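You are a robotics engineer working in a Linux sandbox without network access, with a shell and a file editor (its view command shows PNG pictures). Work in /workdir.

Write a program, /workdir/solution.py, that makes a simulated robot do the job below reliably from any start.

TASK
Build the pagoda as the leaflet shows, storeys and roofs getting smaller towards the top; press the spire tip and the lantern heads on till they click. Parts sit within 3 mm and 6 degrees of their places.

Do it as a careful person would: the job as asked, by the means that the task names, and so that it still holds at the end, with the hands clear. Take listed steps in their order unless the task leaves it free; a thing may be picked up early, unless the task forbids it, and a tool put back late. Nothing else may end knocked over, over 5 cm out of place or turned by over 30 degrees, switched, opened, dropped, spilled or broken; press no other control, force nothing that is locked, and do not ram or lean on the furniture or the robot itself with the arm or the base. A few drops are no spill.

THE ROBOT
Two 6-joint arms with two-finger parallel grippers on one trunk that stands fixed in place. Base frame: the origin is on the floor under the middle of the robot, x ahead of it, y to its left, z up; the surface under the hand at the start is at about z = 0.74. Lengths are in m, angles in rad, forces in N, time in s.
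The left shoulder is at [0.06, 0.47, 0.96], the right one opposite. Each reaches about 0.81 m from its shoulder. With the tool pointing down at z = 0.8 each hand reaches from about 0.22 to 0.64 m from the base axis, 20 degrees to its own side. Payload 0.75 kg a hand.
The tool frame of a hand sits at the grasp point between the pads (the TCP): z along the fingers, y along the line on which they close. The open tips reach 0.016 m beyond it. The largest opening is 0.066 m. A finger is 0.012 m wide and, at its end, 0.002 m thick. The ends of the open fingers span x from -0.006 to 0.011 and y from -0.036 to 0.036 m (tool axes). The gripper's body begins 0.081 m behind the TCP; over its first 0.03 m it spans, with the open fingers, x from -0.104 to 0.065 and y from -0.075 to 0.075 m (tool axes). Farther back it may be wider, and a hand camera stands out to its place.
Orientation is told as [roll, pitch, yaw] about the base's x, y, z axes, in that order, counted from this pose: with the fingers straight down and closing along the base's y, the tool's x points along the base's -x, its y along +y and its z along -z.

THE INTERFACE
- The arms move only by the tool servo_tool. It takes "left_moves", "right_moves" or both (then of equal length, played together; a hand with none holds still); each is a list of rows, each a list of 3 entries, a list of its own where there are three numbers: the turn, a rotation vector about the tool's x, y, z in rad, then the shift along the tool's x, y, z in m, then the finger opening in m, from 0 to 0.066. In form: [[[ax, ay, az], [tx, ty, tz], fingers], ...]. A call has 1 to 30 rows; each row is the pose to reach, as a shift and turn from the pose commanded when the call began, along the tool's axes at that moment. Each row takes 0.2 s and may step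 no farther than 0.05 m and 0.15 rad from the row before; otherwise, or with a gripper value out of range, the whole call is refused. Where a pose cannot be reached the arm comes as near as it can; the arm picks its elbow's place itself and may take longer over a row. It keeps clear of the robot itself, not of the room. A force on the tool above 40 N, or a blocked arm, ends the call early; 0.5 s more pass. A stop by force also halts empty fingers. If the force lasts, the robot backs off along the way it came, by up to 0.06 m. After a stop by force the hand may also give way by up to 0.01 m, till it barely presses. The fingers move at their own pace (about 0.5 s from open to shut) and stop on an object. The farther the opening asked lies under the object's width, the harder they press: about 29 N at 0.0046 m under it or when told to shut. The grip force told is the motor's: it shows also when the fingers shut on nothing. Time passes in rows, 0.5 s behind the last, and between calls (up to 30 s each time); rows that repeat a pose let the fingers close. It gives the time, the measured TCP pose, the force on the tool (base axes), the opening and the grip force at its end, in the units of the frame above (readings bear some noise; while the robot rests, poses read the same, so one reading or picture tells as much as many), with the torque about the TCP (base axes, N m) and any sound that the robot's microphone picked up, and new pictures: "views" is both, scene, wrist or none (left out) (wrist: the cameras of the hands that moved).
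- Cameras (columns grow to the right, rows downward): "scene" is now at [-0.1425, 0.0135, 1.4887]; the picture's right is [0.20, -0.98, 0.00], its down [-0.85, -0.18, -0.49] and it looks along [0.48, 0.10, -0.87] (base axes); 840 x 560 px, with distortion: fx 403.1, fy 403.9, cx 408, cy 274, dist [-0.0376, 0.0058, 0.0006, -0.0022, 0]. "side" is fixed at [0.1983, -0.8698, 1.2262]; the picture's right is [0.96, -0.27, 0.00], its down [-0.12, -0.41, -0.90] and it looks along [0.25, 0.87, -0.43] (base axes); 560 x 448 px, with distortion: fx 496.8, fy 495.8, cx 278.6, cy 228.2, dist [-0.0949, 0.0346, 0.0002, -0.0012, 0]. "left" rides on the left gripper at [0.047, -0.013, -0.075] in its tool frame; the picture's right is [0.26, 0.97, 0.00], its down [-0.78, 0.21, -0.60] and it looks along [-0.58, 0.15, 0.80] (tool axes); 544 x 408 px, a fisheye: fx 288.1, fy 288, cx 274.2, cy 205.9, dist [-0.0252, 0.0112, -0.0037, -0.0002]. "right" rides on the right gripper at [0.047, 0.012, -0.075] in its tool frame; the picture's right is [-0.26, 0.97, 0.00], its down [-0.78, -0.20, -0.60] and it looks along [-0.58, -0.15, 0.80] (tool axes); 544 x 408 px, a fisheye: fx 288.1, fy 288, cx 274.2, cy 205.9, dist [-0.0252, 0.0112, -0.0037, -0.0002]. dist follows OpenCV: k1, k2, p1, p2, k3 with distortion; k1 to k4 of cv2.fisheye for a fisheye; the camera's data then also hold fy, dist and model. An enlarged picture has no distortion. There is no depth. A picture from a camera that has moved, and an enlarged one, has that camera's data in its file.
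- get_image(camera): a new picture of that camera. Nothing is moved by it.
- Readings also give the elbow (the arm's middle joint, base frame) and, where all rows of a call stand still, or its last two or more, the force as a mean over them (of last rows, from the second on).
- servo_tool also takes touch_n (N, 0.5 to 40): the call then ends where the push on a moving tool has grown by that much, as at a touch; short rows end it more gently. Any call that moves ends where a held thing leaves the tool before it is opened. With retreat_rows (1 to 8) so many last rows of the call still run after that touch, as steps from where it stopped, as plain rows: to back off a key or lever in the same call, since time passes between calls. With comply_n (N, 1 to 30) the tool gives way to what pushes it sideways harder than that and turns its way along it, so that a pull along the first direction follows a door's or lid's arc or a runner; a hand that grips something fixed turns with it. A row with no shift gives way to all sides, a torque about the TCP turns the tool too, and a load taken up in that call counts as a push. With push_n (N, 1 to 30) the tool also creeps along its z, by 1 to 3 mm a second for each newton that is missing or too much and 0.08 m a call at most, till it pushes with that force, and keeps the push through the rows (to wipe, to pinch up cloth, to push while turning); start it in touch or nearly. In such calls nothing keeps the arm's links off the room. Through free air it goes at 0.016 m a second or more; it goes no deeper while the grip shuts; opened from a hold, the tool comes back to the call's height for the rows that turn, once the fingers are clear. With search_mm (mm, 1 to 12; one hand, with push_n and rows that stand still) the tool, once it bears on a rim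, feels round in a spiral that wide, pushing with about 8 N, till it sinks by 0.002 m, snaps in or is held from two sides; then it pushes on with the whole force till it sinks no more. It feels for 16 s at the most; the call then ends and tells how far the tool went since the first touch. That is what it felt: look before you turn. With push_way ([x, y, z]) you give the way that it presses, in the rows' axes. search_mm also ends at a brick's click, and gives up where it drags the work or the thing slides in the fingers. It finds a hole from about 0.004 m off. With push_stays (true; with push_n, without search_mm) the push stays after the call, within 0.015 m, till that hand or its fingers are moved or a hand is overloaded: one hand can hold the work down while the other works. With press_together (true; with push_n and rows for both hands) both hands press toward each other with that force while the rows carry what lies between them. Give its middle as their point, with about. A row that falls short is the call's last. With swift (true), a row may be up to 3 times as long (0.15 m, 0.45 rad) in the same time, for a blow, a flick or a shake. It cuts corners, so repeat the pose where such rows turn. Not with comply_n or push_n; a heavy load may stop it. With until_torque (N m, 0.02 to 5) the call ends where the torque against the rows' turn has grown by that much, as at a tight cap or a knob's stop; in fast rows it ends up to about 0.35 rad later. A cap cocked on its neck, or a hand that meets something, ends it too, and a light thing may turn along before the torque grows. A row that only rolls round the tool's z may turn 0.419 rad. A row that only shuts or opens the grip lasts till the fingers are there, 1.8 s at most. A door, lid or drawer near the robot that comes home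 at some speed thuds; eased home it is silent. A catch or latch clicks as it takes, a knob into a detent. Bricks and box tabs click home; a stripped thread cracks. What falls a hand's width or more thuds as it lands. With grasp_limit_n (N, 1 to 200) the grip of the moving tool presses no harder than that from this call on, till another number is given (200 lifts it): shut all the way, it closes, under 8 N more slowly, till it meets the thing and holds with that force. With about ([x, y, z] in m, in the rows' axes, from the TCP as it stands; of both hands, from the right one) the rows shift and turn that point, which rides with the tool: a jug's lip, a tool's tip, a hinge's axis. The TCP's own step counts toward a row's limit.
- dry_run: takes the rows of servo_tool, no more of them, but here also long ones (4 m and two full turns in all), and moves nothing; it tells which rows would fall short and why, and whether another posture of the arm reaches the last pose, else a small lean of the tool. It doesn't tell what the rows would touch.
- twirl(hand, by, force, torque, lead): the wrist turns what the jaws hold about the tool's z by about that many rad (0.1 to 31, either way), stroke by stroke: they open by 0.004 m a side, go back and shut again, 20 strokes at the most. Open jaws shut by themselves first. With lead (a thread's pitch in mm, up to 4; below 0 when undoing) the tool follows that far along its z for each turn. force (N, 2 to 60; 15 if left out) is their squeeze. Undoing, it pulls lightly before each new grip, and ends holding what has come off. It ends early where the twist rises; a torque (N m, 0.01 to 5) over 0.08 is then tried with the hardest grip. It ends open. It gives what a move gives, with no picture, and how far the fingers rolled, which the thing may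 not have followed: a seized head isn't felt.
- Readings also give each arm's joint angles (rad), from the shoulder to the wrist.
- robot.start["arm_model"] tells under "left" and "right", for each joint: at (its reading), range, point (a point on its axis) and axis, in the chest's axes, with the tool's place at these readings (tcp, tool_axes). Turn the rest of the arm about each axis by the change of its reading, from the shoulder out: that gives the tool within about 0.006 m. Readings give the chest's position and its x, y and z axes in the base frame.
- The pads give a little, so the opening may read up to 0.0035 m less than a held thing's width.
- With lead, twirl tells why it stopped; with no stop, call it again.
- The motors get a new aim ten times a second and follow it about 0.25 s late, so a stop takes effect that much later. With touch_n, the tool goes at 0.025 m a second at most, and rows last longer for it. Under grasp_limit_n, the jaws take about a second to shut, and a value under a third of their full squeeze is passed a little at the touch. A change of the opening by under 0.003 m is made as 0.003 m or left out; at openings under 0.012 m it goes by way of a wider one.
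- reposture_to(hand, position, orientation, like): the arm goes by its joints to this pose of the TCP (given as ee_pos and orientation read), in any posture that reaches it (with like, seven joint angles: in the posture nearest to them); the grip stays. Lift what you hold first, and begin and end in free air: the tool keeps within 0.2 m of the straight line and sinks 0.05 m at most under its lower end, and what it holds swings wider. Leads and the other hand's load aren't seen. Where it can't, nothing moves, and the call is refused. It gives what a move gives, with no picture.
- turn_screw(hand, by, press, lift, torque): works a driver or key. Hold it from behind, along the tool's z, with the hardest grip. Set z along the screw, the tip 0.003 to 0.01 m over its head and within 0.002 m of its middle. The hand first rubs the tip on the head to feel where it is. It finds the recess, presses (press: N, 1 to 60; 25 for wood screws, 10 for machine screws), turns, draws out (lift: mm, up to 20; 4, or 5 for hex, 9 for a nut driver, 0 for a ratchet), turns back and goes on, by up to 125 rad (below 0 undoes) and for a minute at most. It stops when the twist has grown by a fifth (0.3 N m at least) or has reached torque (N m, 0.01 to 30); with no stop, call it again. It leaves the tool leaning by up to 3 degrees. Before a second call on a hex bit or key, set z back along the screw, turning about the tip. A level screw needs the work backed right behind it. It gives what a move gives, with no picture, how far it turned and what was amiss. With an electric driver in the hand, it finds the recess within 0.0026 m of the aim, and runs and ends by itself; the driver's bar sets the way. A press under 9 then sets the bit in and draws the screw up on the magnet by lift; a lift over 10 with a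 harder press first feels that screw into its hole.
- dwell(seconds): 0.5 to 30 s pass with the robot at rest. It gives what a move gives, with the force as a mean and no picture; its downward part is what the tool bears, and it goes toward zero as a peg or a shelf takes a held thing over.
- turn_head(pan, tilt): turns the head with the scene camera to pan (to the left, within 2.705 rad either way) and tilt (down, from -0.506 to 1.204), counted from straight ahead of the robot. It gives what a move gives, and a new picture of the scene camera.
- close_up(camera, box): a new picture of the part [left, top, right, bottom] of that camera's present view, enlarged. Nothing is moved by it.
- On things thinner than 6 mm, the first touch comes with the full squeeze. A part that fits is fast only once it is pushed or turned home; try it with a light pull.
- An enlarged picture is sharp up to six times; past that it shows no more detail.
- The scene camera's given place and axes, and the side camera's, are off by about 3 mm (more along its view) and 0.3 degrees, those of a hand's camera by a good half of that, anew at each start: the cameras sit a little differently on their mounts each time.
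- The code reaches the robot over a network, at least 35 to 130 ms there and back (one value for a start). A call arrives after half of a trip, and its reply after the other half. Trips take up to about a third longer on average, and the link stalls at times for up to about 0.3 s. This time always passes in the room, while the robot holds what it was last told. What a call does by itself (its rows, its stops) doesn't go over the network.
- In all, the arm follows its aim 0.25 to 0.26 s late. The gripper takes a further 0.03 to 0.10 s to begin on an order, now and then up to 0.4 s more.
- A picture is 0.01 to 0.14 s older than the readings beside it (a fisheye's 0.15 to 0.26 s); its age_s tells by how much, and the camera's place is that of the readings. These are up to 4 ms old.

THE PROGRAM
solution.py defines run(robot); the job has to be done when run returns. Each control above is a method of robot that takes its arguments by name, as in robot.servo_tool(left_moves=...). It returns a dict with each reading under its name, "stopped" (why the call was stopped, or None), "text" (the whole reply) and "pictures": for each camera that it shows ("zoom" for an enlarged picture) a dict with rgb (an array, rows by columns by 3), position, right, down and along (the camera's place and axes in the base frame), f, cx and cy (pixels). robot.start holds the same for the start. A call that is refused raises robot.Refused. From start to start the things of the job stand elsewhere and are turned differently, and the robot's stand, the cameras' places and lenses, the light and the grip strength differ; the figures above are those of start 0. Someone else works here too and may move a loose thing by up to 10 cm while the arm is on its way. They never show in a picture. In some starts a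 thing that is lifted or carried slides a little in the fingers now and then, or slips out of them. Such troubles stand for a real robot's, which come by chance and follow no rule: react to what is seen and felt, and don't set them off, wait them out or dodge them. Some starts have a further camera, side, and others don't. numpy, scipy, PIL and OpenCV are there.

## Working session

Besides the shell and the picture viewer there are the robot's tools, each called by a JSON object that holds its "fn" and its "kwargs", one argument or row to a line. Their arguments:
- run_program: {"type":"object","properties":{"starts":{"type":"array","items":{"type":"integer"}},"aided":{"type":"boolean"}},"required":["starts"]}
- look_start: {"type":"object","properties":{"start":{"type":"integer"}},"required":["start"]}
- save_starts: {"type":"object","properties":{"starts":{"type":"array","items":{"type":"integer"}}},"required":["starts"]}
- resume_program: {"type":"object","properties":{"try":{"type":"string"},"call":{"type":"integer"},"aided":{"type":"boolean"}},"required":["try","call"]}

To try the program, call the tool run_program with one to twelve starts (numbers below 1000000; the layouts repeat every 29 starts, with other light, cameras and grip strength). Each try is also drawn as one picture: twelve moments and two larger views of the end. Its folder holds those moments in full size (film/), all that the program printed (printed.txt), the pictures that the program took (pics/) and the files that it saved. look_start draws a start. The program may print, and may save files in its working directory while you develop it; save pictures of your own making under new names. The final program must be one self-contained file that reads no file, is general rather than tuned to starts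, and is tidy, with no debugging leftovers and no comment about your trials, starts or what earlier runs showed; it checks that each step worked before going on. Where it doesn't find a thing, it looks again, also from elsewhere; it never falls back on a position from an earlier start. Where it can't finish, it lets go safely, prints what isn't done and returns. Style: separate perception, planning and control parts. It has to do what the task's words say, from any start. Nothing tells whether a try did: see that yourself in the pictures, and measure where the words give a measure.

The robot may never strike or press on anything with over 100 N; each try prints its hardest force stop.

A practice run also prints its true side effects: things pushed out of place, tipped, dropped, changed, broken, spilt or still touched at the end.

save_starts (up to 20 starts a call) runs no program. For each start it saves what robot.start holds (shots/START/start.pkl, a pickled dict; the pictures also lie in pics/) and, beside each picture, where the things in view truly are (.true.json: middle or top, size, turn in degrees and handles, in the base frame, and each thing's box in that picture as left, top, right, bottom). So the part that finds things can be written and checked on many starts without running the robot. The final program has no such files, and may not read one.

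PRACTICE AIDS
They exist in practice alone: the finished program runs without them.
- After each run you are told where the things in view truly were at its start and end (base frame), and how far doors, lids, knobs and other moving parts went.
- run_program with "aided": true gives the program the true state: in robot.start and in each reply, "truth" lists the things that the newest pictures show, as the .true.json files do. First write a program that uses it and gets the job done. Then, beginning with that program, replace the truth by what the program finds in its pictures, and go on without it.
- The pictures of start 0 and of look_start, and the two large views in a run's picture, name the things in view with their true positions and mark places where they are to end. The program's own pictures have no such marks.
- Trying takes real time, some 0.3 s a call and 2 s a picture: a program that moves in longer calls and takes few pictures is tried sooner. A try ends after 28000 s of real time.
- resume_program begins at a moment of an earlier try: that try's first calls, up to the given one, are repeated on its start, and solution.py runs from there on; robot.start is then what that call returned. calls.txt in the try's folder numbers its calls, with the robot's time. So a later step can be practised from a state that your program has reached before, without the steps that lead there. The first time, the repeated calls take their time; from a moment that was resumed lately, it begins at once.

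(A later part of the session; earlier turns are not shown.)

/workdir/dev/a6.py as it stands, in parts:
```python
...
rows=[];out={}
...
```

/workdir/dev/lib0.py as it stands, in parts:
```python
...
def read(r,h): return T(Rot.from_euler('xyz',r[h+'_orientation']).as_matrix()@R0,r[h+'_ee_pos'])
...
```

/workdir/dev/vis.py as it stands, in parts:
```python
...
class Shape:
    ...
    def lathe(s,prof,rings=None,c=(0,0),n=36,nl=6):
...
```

```bash
cd /workdir && cat dev/vis.py dev/shapes.py dev/a6.py
```

```text
from lib0 import *
def move(M,P): return P@M[:3,:3].T+M[:3,3]
def twist(x): return T(rv(x[3:]),x[:3])
def untwist(M): return np.r_[M[:3,3],log(M[:3,:3])]
class View:
    def __init__(s,p):
        s.rgb=p['rgb']; s.f=p['f']; s.fy=p.get('fy',p['f']); s.cx=p['cx']; s.cy=p['cy']
        s.dist=p.get('dist'); s.fish=p.get('model')=='fisheye'
        U,_,V=np.linalg.svd(np.stack([p['right'],p['down'],p['along']],1))
        s.pose=T(U@V,p['position'])
        s.img=cv2.GaussianBlur(np.sqrt(s.rgb.astype(np.float32)+10),(0,0),0.7)
    def px(s,X):
        x,y,z=X[...,0],X[...,1],np.maximum(X[...,2],1e-4)
        k=s.dist
        if s.fish:
            r=np.hypot(x,y)+1e-12;t=np.arctan2(r,z);t2=t*t
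            g=t*(1+t2*(k[0]+t2*(k[1]+t2*(k[2]+t2*k[3]))))/r
            a,b=x*g,y*g
        else:
            a,b=x/z,y/z
            if k is not None:
                r2=a*a+b*b;g=1+r2*(k[0]+r2*(k[1]+r2*k[4]))
                a,b=a*g+2*k[2]*a*b+k[3]*(r2+2*a*a),b*g+k[2]*(r2+2*b*b)+2*k[3]*a*b
        return np.stack([s.cx+s.f*a,s.cy+s.fy*b],-1)
    def project(s,X): return s.px(move(inv(s.pose),np.atleast_2d(X)))
class Shape:
    def __init__(s): s.P=[];s.D=[];s.limbs=[];s.solids=[]
    def line(s,a,b,n=8):
        a,b=np.array(a,float),np.array(b,float)
        t=((np.arange(n)+.5)/n*.9+.05)[:,None]
        s.P.append(a+t*(b-a)); s.D.append(np.tile((b-a)/np.linalg.norm(b-a),(n,1)))
    def loop(s,pts,n=8):
        for a,b in zip(pts,np.roll(pts,-1,0)): s.line(a,b,n)
    def circle(s,r,z,c=(0,0),n=36):
        t=np.arange(n)*2*np.pi/n
        s.P.append(np.stack([c[0]+r*np.cos(t),c[1]+r*np.sin(t),z+0*t],1)); s.D.append(np.stack([-np.sin(t),np.cos(t),0*t],1))
    def solid(s,pts):
        from scipy.spatial import ConvexHull
        s.solids.append(np.unique(ConvexHull(pts).equations.round(7),axis=0))
    def lathe(s,prof,rings=None,c=(0,0),n=36,nl=6):
        t=np.arange(24)*2*np.pi/24
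        for i,(r,z) in enumerate(prof):
            if rings is None or i in rings: s.circle(r,z,c,max(12,int(n*r/prof_max(prof))) if False else (n if r>0.0035 else n//2))
        for (r0,z0),(r1,z1) in zip(prof,prof[1:]):
            if z1>z0+1e-6:
                s.limbs.append((r0,z0,r1,z1,c[0],c[1],nl))
                k=(r1-r0)/(z1-z0); g=np.hypot(1,k)
                E=np.stack([np.cos(t),np.sin(t),-k+0*t,-(r0-k*z0)*.99-c[0]*np.cos(t)-c[1]*np.sin(t)],1)/g
                s.solids.append(np.vstack([E,[0,0,1,-z1],[0,0,-1,z0]]))
    def sample(s,eye):
        P,D=list(s.P),list(s.D); ok=[np.ones(len(p),bool) for p in P]
        for r0,z0,r1,z1,cx,cy,n in s.limbs:
            k=(r1-r0)/(z1-z0); e=eye-[cx,cy,0]
            c=(r0+k*(e[2]-z0))/np.hypot(e[0],e[1])
            t=((np.arange(n)+.5)/n)[:,None]
            for sg in (-1,1):
                a=np.arctan2(e[1],e[0])+sg*np.arccos(np.clip(c,-1,1))
                A=np.array([cx+r0*np.cos(a),cy+r0*np.sin(a),z0]);B=np.array([cx+r1*np.cos(a),cy+r1*np.sin(a),z1])
                P.append(A+t*(B-A));D.append(np.tile((B-A)/np.linalg.norm(B-A),(n,1)));ok.append(np.full(n,abs(c)<1))
        return np.vstack(P),np.vstack(D),np.concatenate(ok)
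    def hides(s,eye,P,eps=1e-4):
        hid=np.zeros(len(P),bool)
        for E in s.solids:
            a=E[:,:3]@eye+E[:,3]+eps; b=P@E[:,:3].T+E[:,3]+eps
            with np.errstate(divide='ignore',invalid='ignore'): t=a/(a-b)
            lo=np.where((a>0)&(b<=0),t,np.where((a>0)&(b>0),2,0)).max(1)
            hi=np.where((a<=0)&(b>0),t,1).min(1)
            hid|=lo<hi
        return hid
def rect(w,l,z,c=(0,0)): return np.array([[c[0]+a*w/2,c[1]+b*l/2,z] for a,b in ((-1,-1),(1,-1),(1,1),(-1,1))])
def edges(view,shape,M,others=()):
    """visible samples: model points, pixels, normals, index"""
    C=inv(view.pose)@M; eye=inv(C)[:3,3]
    P,D,ok=shape.sample(eye)
    ok&=~shape.hides(eye,P)
    for sh,N in others:
        K=inv(N)@M
        ok&=~sh.hides(move(K,eye),move(K,P),-0.001)
    X=move(C,P); uv=view.px(X); t=view.px(move(C,P+D*1e-4))-uv
    L=np.linalg.norm(t,axis=1); t/=L[:,None]+1e-12
    h,w=view.img.shape[:2]
    ok&=(X[:,2]>.01)&(uv[:,0]>4)&(uv[:,0]<w-5)&(uv[:,1]>4)&(uv[:,1]<h-5)&(L>0.15e-4*view.f/X[:,2].clip(.01))
    i=np.flatnonzero(ok)
    return P[i],uv[i],np.stack([-t[i,1],t[i,0]],1),i
def profiles(view,uv,n,R,step=.5,along=(-2,-1,0,1,2)):
    s=np.arange(-R-1,R+1+step/2,step)
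    t=np.stack([n[:,1],-n[:,0]],1); acc=0
    for a in along:
        q=(uv[:,None]+s[None,:,None]*n[:,None]+a*t[:,None]).astype(np.float32)
        acc=acc+cv2.remap(view.img,q[...,0],q[...,1],cv2.INTER_LINEAR,borderMode=cv2.BORDER_REPLICATE)
    acc/=len(along); k=int(round(1/step))
    return s[k:-k],np.linalg.norm(acc[:,2*k:]-acc[:,:-2*k],axis=2)/2
def peaks(view,uv,n,R,K=4):
    s,g=profiles(view,uv,n,R)
    a,b,c=g[:,:-2],g[:,1:-1],g[:,2:]
    w=np.where((b>a)&(b>=c),b,0)
    off=s[1:-1]+.25*(a-c)/np.minimum(a-2*b+c,-1e-6)
    j=np.argsort(-w,1)[:,:K]
    return np.take_along_axis(off,j,1),np.take_along_axis(w,j,1)
def jac(view,C,P,n):
    X=move(C,P);uv=view.px(X)
    G=np.stack([((view.px(X+C[:3,k]*1e-5)-uv)*n).sum(1)/1e-5 for k in range(3)],1)
    return np.hstack([G,np.cross(P,G)]),uv
def assoc(off,w,r,sig,g0=0.25):
    d=off-r[:,None]; e=w*w/(w*w+g0*g0)*np.exp(-d*d/(2*sig*sig))
    tot=e.sum(1)
    return (e*d).sum(1)/(tot+1e-9),tot/(tot+.15)
def shift_search(view,uv,n,R):
    st=max(1,R/20); g=np.arange(-R,R+.1,st)
    gx=cv2.Sobel(view.img,-1,1,0)/8;gy=cv2.Sobel(view.img,-1,0,1)/8
    if st>1: gx=cv2.GaussianBlur(gx,(0,0),st*.5)*st**.5;gy=cv2.GaussianBlur(gy,(0,0),st*.5)*st**.5
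    S=np.stack(np.meshgrid(g,g),-1).reshape(-1,2)
    q=(S[:,None]+uv[None]).astype(np.float32)
    a=cv2.remap(gx,q[...,0],q[...,1],cv2.INTER_LINEAR);b=cv2.remap(gy,q[...,0],q[...,1],cv2.INTER_LINEAR)
    nn=n.astype(np.float32)
    gn=((a*nn[:,0,None]+b*nn[:,1,None])**2).sum(2);gt=((a*nn[:,1,None]-b*nn[:,0,None])**2).sum(2)
    sc=((gn-gt)/(gn+gt+.15**2)).mean(1)
    return S[sc.argmax()],sc.max()
def fit(view,shape,M0,sd,others=(),search=0,sigs=(4,2.5,1.5,1,.7),start=None):
    M=(M0 if start is None else start).copy(); W0=np.diag(1/np.array(sd)**2); V=inv(view.pose)
    if search:
        P,uv,n,_=edges(view,shape,M,others)
        s,_=shift_search(view,uv,n,search)
        J,_=jac(view,V@M,P,n)
        M=M@twist(np.linalg.solve(J.T@J/50+W0,J.T@(n@s)/50))
    for sig in sigs:
        P,uv,n,idx=edges(view,shape,M,others)
        if len(P)<10: return M,None,0
        off,w=peaks(view,uv,n,np.ceil(2.5*sig+1))
        for it in range(4):
            J,now=jac(view,V@M,P,n)
            d,k=assoc(off,w,((now-uv)*n).sum(1),sig)
            kk=k/(sig*sig*4)
            H=J.T@(J*kk[:,None])
            M=M@twist(np.linalg.solve(H+W0,J.T@(kk*d)-W0@untwist(inv(M0)@M)))
    return M,H,k.mean()
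def draw(view,items,others=(),scale=1):
    im=cv2.resize(view.rgb,None,fx=scale,fy=scale,interpolation=cv2.INTER_CUBIC)
    for shape,M in items:
        P,uv,n,_=edges(view,shape,M,others)
        for p in (uv+.5)*scale-.5: cv2.circle(im,tuple(int(x*16) for x in p),16,(0,255,255),-1,cv2.LINE_AA,4)
    return im
def bundle(obs,build,par,free,sigs=(3,2,1.5,1,1,.7,.7),sd=(.01,.01,.01,.1,.1,.1),psd=2.):
    """obs: list of [view,M,others]; refines the dims in par (mm)"""
    par=dict(par); p0=dict(par); nf=len(free)
    for sig in sigs:
      for rep in range(2):
        sh=build(par); shd=[build({**par,k:par[k]+.02}) for k in free]
        A=np.eye(nf)/psd**2; b=np.array([p0[k]-par[k] for k in free])/psd**2; keep=[];res=[]
        for o in obs:
            view,M,oth=o; P,uv,n,idx=edges(view,sh,M,oth); C=inv(view.pose)@M; eye=inv(C)[:3,3]
            off,w=peaks(view,uv,n,np.ceil(2.5*sig+1)); d,k=assoc(off,w,np.zeros(len(P)),sig)
            J,_=jac(view,C,P,n)
            Q=np.stack([((view.px(move(C,x.sample(eye)[0][idx]))-uv)*n).sum(1)/.02 for x in shd],1)
            H=inv(J.T@(J*k[:,None])+np.diag(1/np.array(sd)**2)); B=J.T@(Q*k[:,None]); g=J.T@(k*d)
            A+=Q.T@(Q*k[:,None])-B.T@H@B; b+=Q.T@(k*d)-B.T@H@g; keep.append((H,B,g)); res.append((k.mean(),np.sqrt((k*d*d).sum()/k.sum())))
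        x=np.linalg.solve(A,b)
        for kk,v in zip(free,x): par[kk]+=v
        for o,(H,B,g) in zip(obs,keep): o[1]=o[1]@twist(H@(g-B@x))
    print({k:f'{par[k]:.2f}~{s*.5:.2f}' for k,s in zip(free,np.sqrt(np.diag(inv(A))))},np.mean(res,0).round(2))
    return par
from vis import *
def mm(p): return {k:v*1e-3 for k,v in p.items()}
BASE=dict(gx=166,gy=176,gz=14,bz=4,px=82,py=82,pc=25,pz=30,kx=23,ky=23,cx=20,cy=20,cz=38,kz=40,hx=62,hy=-67,hr=6.3,rx=33,r0=-42,r1=-17,rz=4)
def peg(s,p,z0,z1,z2,c=(0,0)):
    a,b,t=rect(p['kx'],p['ky'],z0,c),rect(p['kx'],p['ky'],z1,c),rect(p['cx'],p['cy'],z2,c)
    s.loop(a,6);s.loop(b,6);s.loop(t,6)
    for x,y in zip(a,b): s.line(x,y,3)
    s.solid(np.vstack([a,b,t]))
def box(s,w,l,z0,z1,c=(0,0),n=10,bottom=True):
    a,b=rect(w,l,z0,c),rect(w,l,z1,c)
    if bottom: s.loop(a,n)
    s.loop(b,n)
    for x,y in zip(a,b): s.line(x,y,3)
    s.solid(np.vstack([a,b]))
def base(p):
    p=mm(p);s=Shape()
    box(s,p['gx'],p['gy'],p['bz'],p['gz'],n=16)
    s.loop(rect(.17,.18,p['bz']),12); s.solid(np.vstack([rect(.17,.18,0),rect(.17,.18,p['bz'])]))
    box(s,p['px'],p['py'],p['gz'],p['pz'],(0,p['pc']),12)
    peg(s,p,p['pz'],p['cz'],p['kz'],(0,p['pc']))
    for sg in (-1,1): s.circle(p['hr'],p['gz'],(sg*p['hx'],p['hy']),16)
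    s.loop(rect(p['rx'],p['r1']-p['r0'],p['gz'],(0,(p['r1']+p['r0'])/2)),6)
    return s
STOREY=dict(w=46,h=24,hole=25,a0=.20,a1=.42,wz0=5,wz1=19,g0=.25,g1=.37,gz0=8,gz1=16,d=.11,dz0=2,dz1=19)
def storey(p):
    f=p;p=mm(p);s=Shape();w,h,k=p['w'],p['h'],p['hole']
    a,b=rect(w,w,0),rect(w,w,h); s.loop(a,10);s.loop(b,10);s.loop(rect(k,k,h),7)
    for x,y in zip(a,b): s.line(x,y,4)
    for i in range(4):
        R=rz(i*np.pi/2)
        s.solid(np.vstack([rect(w,(w-k)/2,z,(0,(w+k)/4)) for z in (0,h)])@R.T)
        for x0,x1,z0,z1 in ((f['a0']*.046,f['a1']*.046,p['wz0'],p['wz1']),(-f['a1']*.046,-f['a0']*.046,p['wz0'],p['wz1'])):
            x0*=w/.046;x1*=w/.046
            s.loop(np.array([[x0,-w/2,z0],[x1,-w/2,z0],[x1,-w/2,z1],[x0,-w/2,z1]])@R.T,3)
    return s
RING=dict(r=11.2,h=12,ri=4.3,rb=11.5,b0=4.8,b1=7.2)
def ring(p):
    p=mm(p);s=Shape()
    s.lathe([(p['r'],0),(p['r'],p['h'])],nl=5); s.circle(p['ri'],p['h'],n=24)
    s.circle(p['rb'],p['b0']);s.circle(p['rb'],p['b1'])
    return s
POST=dict(r=5.6,h=28,rp=3.4,hp=34,rt=2.4,ht=36)
def post(p):
    p=mm(p);s=Shape()
    s.lathe([(p['r'],0),(p['r'],p['h'])],nl=12); s.lathe([(p['rp'],p['h']),(p['rp'],p['hp']),(p['rt'],p['ht'])],rings=(0,2),nl=3)
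    return s
HEAD=dict(r=10,b0=4.5,b1=9.5,rb=10.2,re=12,e0=12,e1=13,rk=3,k0=18,rt=2,ht=22)
def head(p):
    p=mm(p);s=Shape()
    s.lathe([(p['r'],0),(p['r'],p['e0'])],rings=(0,),nl=4); s.circle(p['rb'],p['b0']);s.circle(p['rb'],p['b1'])
    s.lathe([(p['re'],p['e0']),(p['re'],p['e1']),(p['rk'],p['k0']),(p['rt'],p['ht'])],nl=3)
    return s
TIP=dict(r=9,h=14,r1=4,h1=20,r2=.6,h2=26,ri=4)
def tip(p):
    p=mm(p);s=Shape()
    s.lathe([(p['r'],0),(p['r'],p['h']),(p['r1'],p['h1']),(p['r2'],p['h2'])],rings=(0,1),nl=7); s.circle(p['ri'],0,n=24)
    return s
SPIRE=dict(r=3.9,h=60,rt=2.6,ht=62,rh=10,hh=14,ri=4.8)
def spire(p):
    p=mm(p);s=Shape()
    s.lathe([(p['r'],0),(p['r'],p['h']),(p['rt'],p['ht'])],rings=(2,),nl=14)
    s.lathe([(p['rh'],0),(p['rh'],p['hh'])],nl=4); s.circle(p['ri'],p['hh'],n=24)
    return s
from shapes import *
np.set_printoptions(precision=3,suppress=True,linewidth=170)
rec=pickle.load(open('../runs/007_start15/rec.pkl','rb'))
n,c,r,z=rec[5]; print({k:v for k,v in z.items() if k!='rgb'},r['pictures']['right']['along'])
cfg={'storey':(storey,STOREY,T(rz(np.radians(-103)),[.294,-.112,.74]),'w'),'head':(head,HEAD,T(p=[.39,-.095,.74]),'re'),'ring':(ring,RING,T(p=[.506,-.101,.74]),'h'),'post':(post,POST,T(p=[.368,-.019,.746]),'r'),
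'tip':(tip,TIP,T(rz(.42)@ry(np.pi/2),[.407,.008,.755])@T(p=[0,0,-.01]),'r'),'spire':(spire,SPIRE,T(p=[.48,-.022,.746]),'ht')}
rows=[];out={}
for name,(b,par,M0,fix) in cfg.items():
    obs=[]
    for n,c,r,z in rec:
        if n==name:
            v=View(z); M,H,q=fit(v,b(par),M0,[.004,.004,.004,.06,.06,.06] if name!='tip' else [.004,.004,.004,.3,.1,.1],search=100,sigs=(16,12,8,6,4,3))
            obs.append([v,M,()])
    par=bundle(obs,b,par,[k for k in par if k!=fix and not (name=='storey' and k[0] in 'gd')],sigs=(8,8,6,6,4,4,3,2,1.5,1,1,1),psd=3)
    out[name]=(par,[(o[0].pose,o[1]) for o in obs])
    rows.append([draw(o[0],[(b(par),o[1])]) for o in obs[1:3]])
pickle.dump(out,open('a6.pkl','wb'))
cv2.imwrite('../pics/m.png',np.vstack([np.hstack(rows[i]+rows[i+1]) for i in (0,2,4)])[:,:,::-1])
```

```bash
cd /workdir/dev && sed -i 's/s.circle(r,z,c,max(12,int(n\*r\/prof_max(prof))) if False else (n if r>0.0035 else n\/\/2))/s.circle(r,z,c,n)/' vis.py && time python a6.py; ls ../runs/004_start0 ../runs/004_start0/pics ../runs/007_start15/pics ../pics; cat e4.py
```

```text
{'position': array([ 0.312, -0.165,  0.847]), 'right': array([-0.581,  0.8  ,  0.151]), 'down': array([0.354, 0.081, 0.932]), 'along': array([ 0.733,  0.594, -0.33 ]), 'f': 1226.4, 'cx': 307.8, 'cy': 813.0, 'age_s': 0.206} [ 0.732  0.595 -0.332]
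{'h': '20.37~0.05', 'hole': '24.72~0.02', 'a0': '0.19~0.00', 'a1': '0.43~0.00', 'wz0': '0.03~0.05', 'wz1': '15.84~0.05'} [0.85 0.36]
../pics:
leaf.png
m.png
m0.png
m1.png
m2.png
parts.png

../runs/004_start0:
calls.txt
film
film.png
pics
printed.txt
solution.py

../runs/004_start0/pics:
000_left.json
000_left.png
000_right.json
000_right.png
000_scene.json
000_scene.png
000_side.json
000_side.png
002_scene.json
002_scene.png
003_zoom.json
003_zoom.png
004_zoom.json
004_zoom.png
005_zoom.json
005_zoom.png
006_zoom.json
006_zoom.png
007_zoom.json
007_zoom.png
008_zoom.json
008_zoom.png
009_zoom.json
009_zoom.png
010_zoom.json
010_zoom.png
011_zoom.json
011_zoom.png
012_zoom.json
012_zoom.png

../runs/007_start15/pics:
000_left.json
000_left.png
000_right.json
000_right.png
000_scene.json
000_scene.png
000_side.json
000_side.png
006_right.json
006_right.png
007_zoom.json
007_zoom.png
008_right.json
008_right.png
010_zoom.json
010_zoom.png
011_right.json
011_right.png
012_zoom.json
012_zoom.png
013_right.json
013_right.png
015_zoom.json
015_zoom.png
017_right.json
017_right.png
018_zoom.json
018_zoom.png
019_right.json
019_right.png
021_zoom.json
021_zoom.png
022_right.json
022_right.png
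023_zoom.json
023_zoom.png
024_right.json
024_right.png
026_zoom.json
026_zoom.png
027_right.json
027_right.png
028_zoom.json
028_zoom.png
029_right.json
029_right.png
030_zoom.json
030_zoom.png
031_right.json
031_right.png
033_zoom.json
033_zoom.png
035_right.json
035_right.png
036_zoom.json
036_zoom.png
037_right.json
037_right.png
039_zoom.json
039_zoom.png
040_right.json
040_right.png
041_zoom.json
041_zoom.png
042_right.json
042_right.png
044_zoom.json
044_zoom.png
045_right.json
045_right.png
046_zoom.json
046_zoom.png
047_right.json
047_right.png
048_zoom.json
048_zoom.png
049_right.json
049_right.png
051_zoom.json
051_zoom.png
052_right.json
052_right.png
053_zoom.json
053_zoom.png
054_right.json
054_right.png
056_zoom.json
056_zoom.png
057_right.json
057_right.png
058_zoom.json
058_zoom.png
059_right.json
059_right.png
061_zoom.json
061_zoom.png
066_left.json
066_left.png
067_zoom.json
067_zoom.png
068_left.json
068_left.png
070_left.json
070_left.png
071_left.json
071_left.png
072_zoom.json
072_zoom.png
073_left.json
073_left.png
074_zoom.json
074_zoom.png
075_left.json
075_left.png
077_zoom.json
077_zoom.png
078_left.json
078_left.png
079_zoom.json
079_zoom.png
082_left.json
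082_left.png
083_zoom.json
083_zoom.png
084_left.json
084_left.png
086_left.json
086_left.png
def run(robot):
    b=Bot(robot); rec=[]
    t=[t for t in robot.start['truth'] if t['name']=='pagoda base'][0]
    c=np.array(t['centre'])
    h='left'; az=np.arctan2(*(c-SH[h])[1::-1])
    M0=down(c+[-.02*np.cos(az),-.02*np.sin(az),.085],az,0.15)
    b.play({h:b.jpath(h,M0)})
    M=M0.copy(); M[2,3]+=.01
    r=robot.reposture_to(hand=h,position=M[:3,3].tolist(),orientation=Rot.from_matrix(M[:3,:3]@R0).as_euler('xyz').tolist())
    print(r['text'])
    b.cmd[h]=M
    q0=ik(h,M0)
    def go(q,tag,v):
        r=b.play({h:[fk(h,q)]},views='wrist' if v else 'none')
        rec.append((tag,q.copy(),r))
    go(q0,'0',1)
    for j,st in enumerate([.002,.002,.003,.005,.005,.01]):
        for k in [-4,-8,-8,-7,-6,-5,-4,-3,-2,-1,0,1,2,3,4,5,6,7,8,8,7,6,5,4,3,2,1,0,-1,-2,-3,-4,0]:
            q=q0.copy();q[j]+=k*st
            go(q,j,k%2==0)
    for i in range(4):
        rec.append(('dwell',q,robot.dwell(seconds=2)))
    pickle.dump((t,rec),open('rec.pkl','wb'))Traceback (most recent call last):
  File "/workdir/dev/a6.py", line 14, in <module>
    par=bundle(obs,b,par,[k for k in par if k!=fix and not (name=='storey' and k[0] in 'gd')],sigs=(8,8,6,6,4,4,3,2,1.5,1,1,1),psd=3)
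  File "/workdir/dev/vis.py", line 154, in bundle
    Q=np.stack([((view.px(move(C,x.sample(eye)[0][idx]))-uv)*n).sum(1)/.02 for x in shd],1)
                                 ~~~~~~~~~~~~~~~~^^^^^
IndexError: index 272 is out of bounds for axis 0 with size 272

real	0m1.415s
user	0m1.365s
sys	0m0.200s
```

View /workdir/pics/m.png

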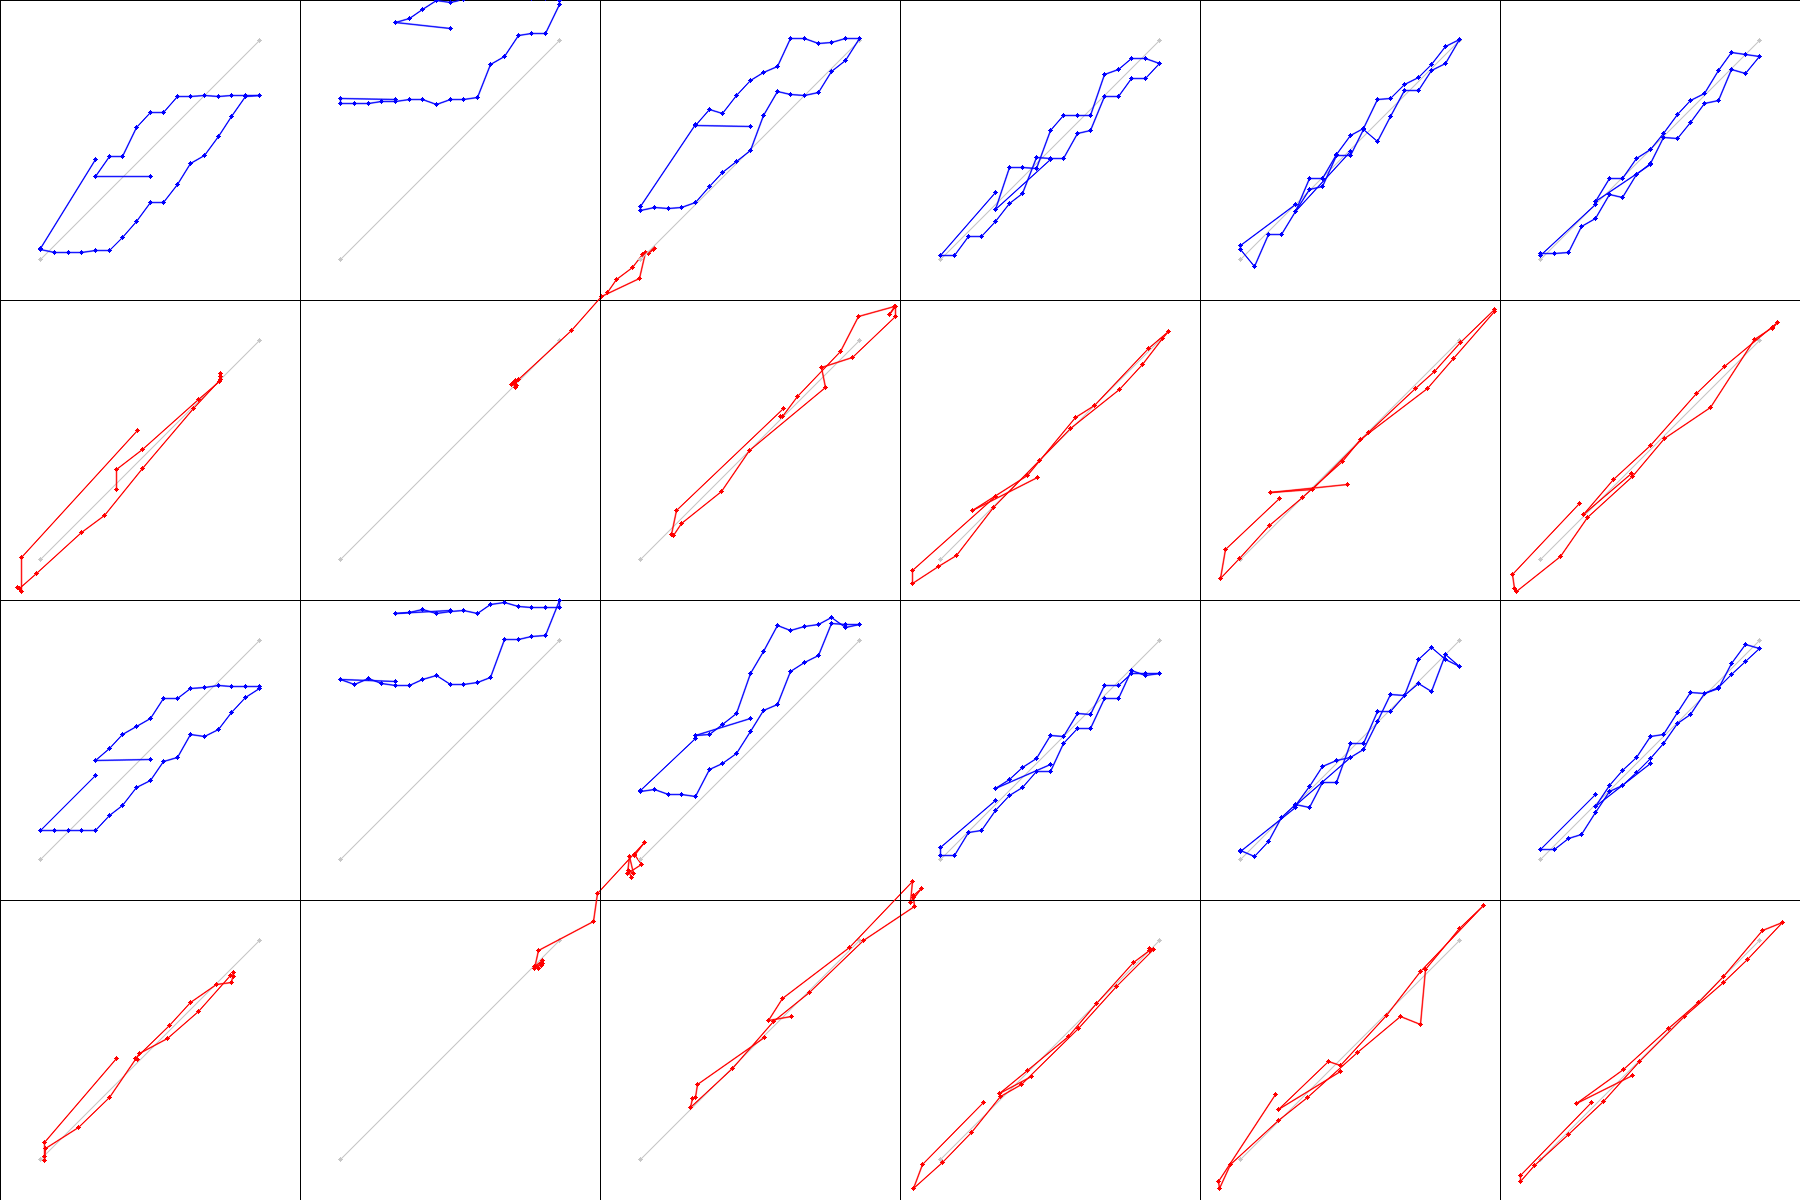

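View /workdir/pics/leaf.png

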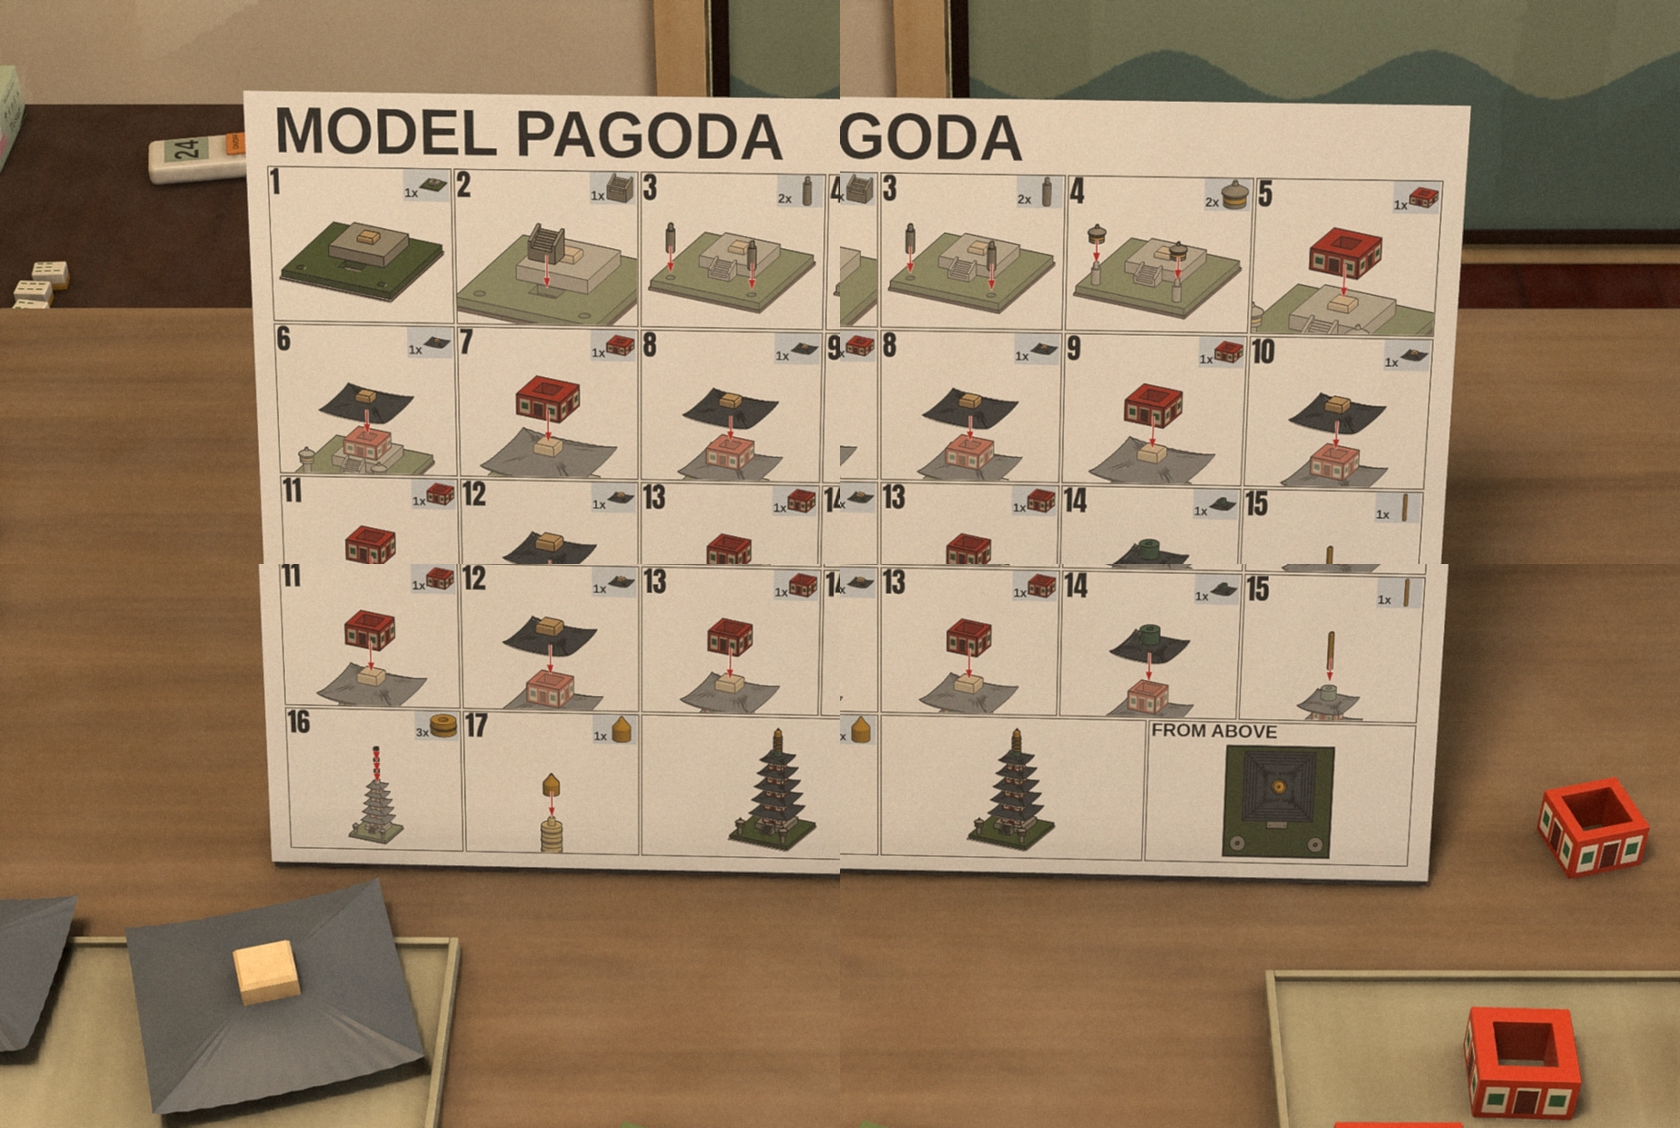

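```bash
cd /workdir/dev && cat > m7.py <<'E'
from shapes import *
rec=pickle.load(open('../runs/007_start15/rec.pkl','rb'))
for i,(n,c,r,z) in enumerate(rec): print(i,n,np.round(c,3),z['rgb'].shape,round(z['f']),np.round(z['along'],2))
ims=[cv2.resize(z['rgb'],(300,300),interpolation=cv2.INTER_AREA) for n,c,r,z in rec]
for i,im in enumerate(ims): cv2.putText(im,str(i),(5,20),0,.7,(255,0,0),2)
while len(ims)%6: ims.append(ims[0]*0)
cv2.imwrite('../pics/m.png',np.vstack([np.hstack(ims[i:i+6]) for i in range(0,len(ims),6)])[:,:,::-1])
E
python m7.py
```

```text
0 storey [ 0.294 -0.112  0.752] (544, 544, 3) 582 [ 0.45  0.4  -0.79]
1 storey [ 0.294 -0.112  0.752] (544, 544, 3) 566 [ 0.64  0.7  -0.32]
2 storey [ 0.294 -0.112  0.752] (544, 544, 3) 599 [ 0.04  0.91 -0.42]
3 storey [ 0.294 -0.112  0.752] (544, 544, 3) 595 [ 0.9   0.11 -0.42]
4 head [ 0.39  -0.095  0.752] (544, 544, 3) 1260 [ 0.5   0.33 -0.8 ]
5 head [ 0.39  -0.095  0.752] (544, 544, 3) 1226 [ 0.73  0.59 -0.33]
6 head [ 0.39  -0.095  0.752] (544, 544, 3) 1281 [ 0.17  0.89 -0.42]
7 head [ 0.39  -0.095  0.752] (544, 544, 3) 1281 [ 0.9  -0.02 -0.43]
8 ring [ 0.506 -0.101  0.746] (544, 544, 3) 1219 [ 0.6   0.3  -0.74]
9 ring [ 0.506 -0.101  0.746] (544, 544, 3) 1246 [ 0.81  0.48 -0.34]
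10 ring [ 0.506 -0.101  0.746] (544, 544, 3) 1282 [ 0.31  0.85 -0.43]
11 post [ 0.368 -0.019  0.764] (544, 544, 3) 1145 [ 0.45  0.39 -0.81]
12 post [ 0.368 -0.019  0.764] (544, 544, 3) 1065 [ 0.65  0.68 -0.33]
13 post [ 0.368 -0.019  0.764] (544, 544, 3) 1104 [ 0.06  0.9  -0.43]
14 post [ 0.368 -0.019  0.764] (544, 544, 3) 1100 [ 0.9   0.09 -0.43]
15 tip [0.407 0.008 0.755] (544, 544, 3) 1403 [ 0.47  0.37 -0.8 ]
16 tip [0.407 0.008 0.755] (544, 544, 3) 1292 [ 0.67  0.66 -0.34]
17 tip [0.407 0.008 0.755] (544, 544, 3) 1355 [ 0.09  0.9  -0.43]
18 tip [0.407 0.008 0.755] (544, 544, 3) 1349 [ 0.9   0.06 -0.43]
19 spire [ 0.48  -0.022  0.777] (544, 544, 3) 718 [ 0.75  0.57 -0.34]
20 spire [ 0.48  -0.022  0.777] (544, 544, 3) 785 [ 0.2   0.88 -0.43]
21 spire [ 0.48  -0.022  0.777] (544, 544, 3) 789 [ 0.9  -0.05 -0.43]
22 roof4 [0.34  0.66  0.762] (544, 544, 3) 323 [ 0.4   0.44 -0.8 ]
23 roof1 [0.559 0.52  0.762] (544, 544, 3) 637 [ 0.86  0.42 -0.3 ]
24 roof1 [0.559 0.52  0.762] (544, 544, 3) 534 [0.93 0.24 0.28]
25 roof1 [0.559 0.52  0.762] (544, 544, 3) 616 [0.6  0.78 0.18]
26 roof1 [0.559 0.52  0.762] (544, 544, 3) 396 [ 0.95 -0.29 -0.09]
27 base [0.448 0.328 0.775] (544, 544, 3) 747 [ 0.93 -0.03 -0.36]
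```

View /workdir/pics/m.png

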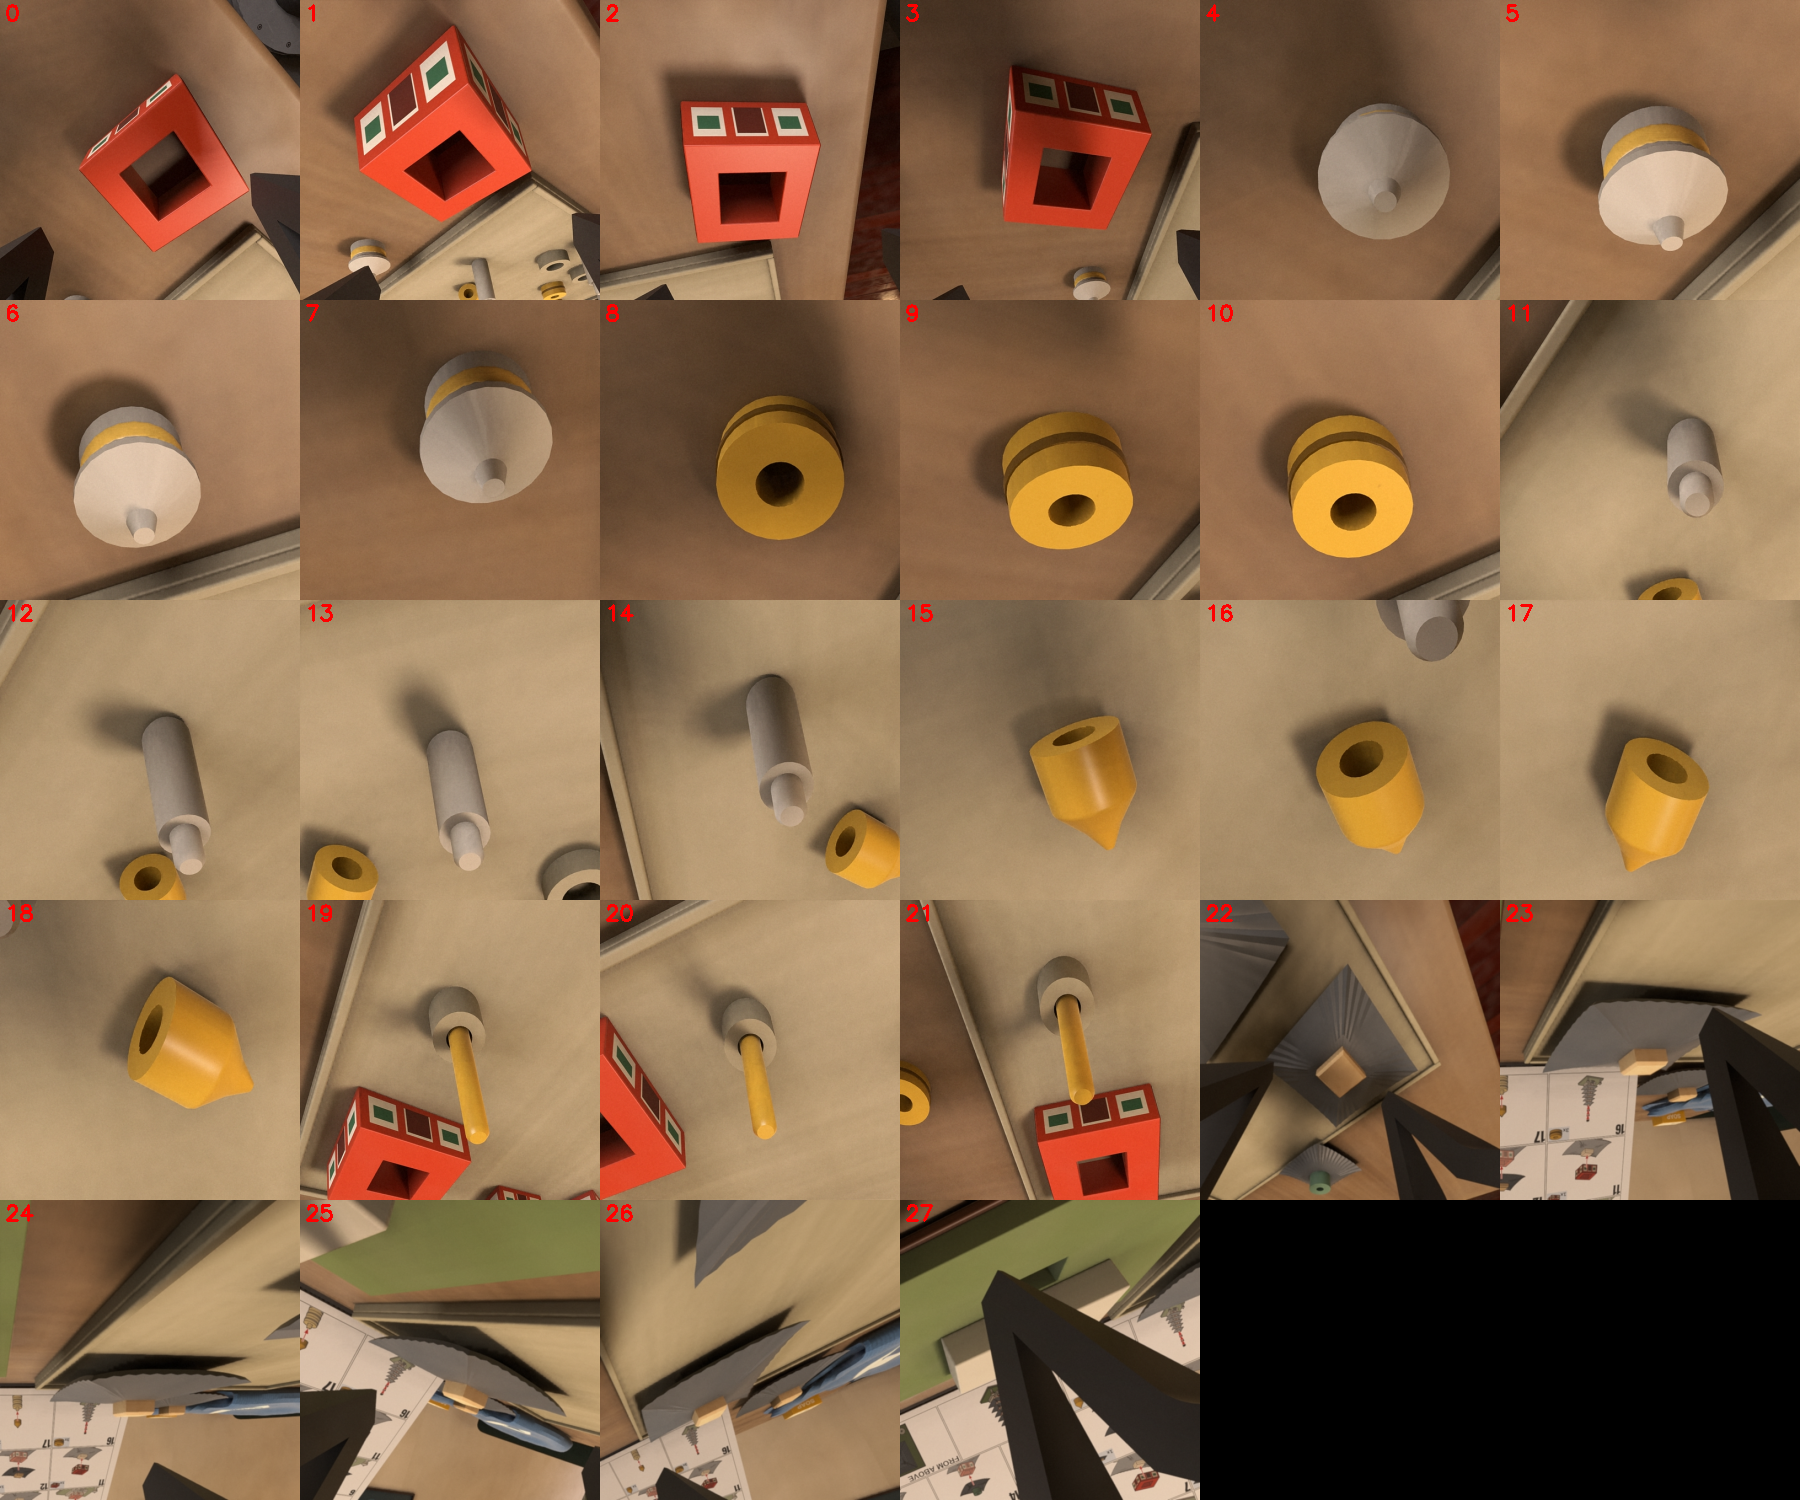

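```bash
cd /workdir/dev && python - <<'E'
import re
s=open('shapes.py').read()
s=s.replace("HEAD=dict(r=10,b0=4.5,b1=9.5,rb=10.2,re=12,e0=12,e1=13,rk=3,k0=18,rt=2,ht=22)","HEAD=dict(r=10,b0=4.5,b1=9.5,rb=10.2,re=12,e0=12,rk=3,k0=18,rt=1.6,ht=23)")
s=s.replace("s.lathe([(p['re'],p['e0']),(p['re'],p['e1']),(p['rk']","s.lathe([(p['re'],p['e0']),(p['rk']")
s=s.replace("wz0=5,wz1=19","wz0=4,wz1=19.5").replace("a0=.20,a1=.42","a0=.19,a1=.43").replace("hole=25","hole=24.7")
open('shapes.py','w').write(s)
s=open('a6.py').read()
s=s.replace("search=100,sigs=(16,12,8,6,4,3))","search=100,sigs=(16,12,8,6,4,3) if name!='storey' else (6,4,3))").replace("sigs=(8,8,6,6,4,4,3,2,1.5,1,1,1),psd=3)","sigs=(8,8,6,6,4,4,3,2,1.5,1,1,1) if name!='storey' else (3,2,1.5,1,1),psd=3)")
s=s.replace("'../pics/m.png',np.vstack([np.hstack(rows[i]+rows[i+1]) for i in (0,2,4)])","'../pics/m.png',cv2.resize(np.vstack([np.hstack(rows[i]+rows[i+1]) for i in (0,2,4)]),None,fx=.75,fy=.75,interpolation=cv2.INTER_AREA)")
open('a6.py','w').write(s)
E
time python a6.py
```

```text
{'position': array([ 0.312, -0.165,  0.847]), 'right': array([-0.581,  0.8  ,  0.151]), 'down': array([0.354, 0.081, 0.932]), 'along': array([ 0.733,  0.594, -0.33 ]), 'f': 1226.4, 'cx': 307.8, 'cy': 813.0, 'age_s': 0.206} [ 0.732  0.595 -0.332]
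{'h': '23.76~0.05', 'hole': '24.70~0.03', 'a0': '0.19~0.00', 'a1': '0.43~0.00', 'wz0': '3.30~0.05', 'wz1': '19.20~0.06'} [0.78 0.46]
{'r': '10.13~0.01', 'b0': '5.03~0.05', 'b1': '9.12~0.05', 'rb': '10.37~0.02', 'e0': '11.93~0.03', 'rk': '2.85~0.01', 'k0': '18.84~0.05', 'rt': '1.87~0.00', 'ht': '22.72~0.05'} [0.79 0.5 ]
{'r': '11.32~0.03', 'ri': '4.33~0.01', 'rb': '11.33~0.03', 'b0': '7.04~0.02', 'b1': '7.04~0.02'} [0.78 0.46]
{'h': '28.14~0.12', 'rp': '3.29~0.01', 'hp': '34.84~0.14', 'rt': '2.34~0.01', 'ht': '36.51~0.14'} [0.83 0.3 ]
{'h': '16.69~0.03', 'r1': '8.53~0.10', 'h1': '17.42~0.13', 'r2': '0.43~1.04', 'h2': '25.82~1.08', 'ri': '5.04~0.02'} [0.45 0.82]
{'r': '3.95~0.02', 'h': '60.25~0.05', 'rt': '2.82~0.02', 'rh': '10.01~0.05', 'hh': '13.95~0.05', 'ri': '4.92~0.03'} [0.83 0.3 ]
real	0m2.766s
user	0m2.838s
sys	0m0.205s
```

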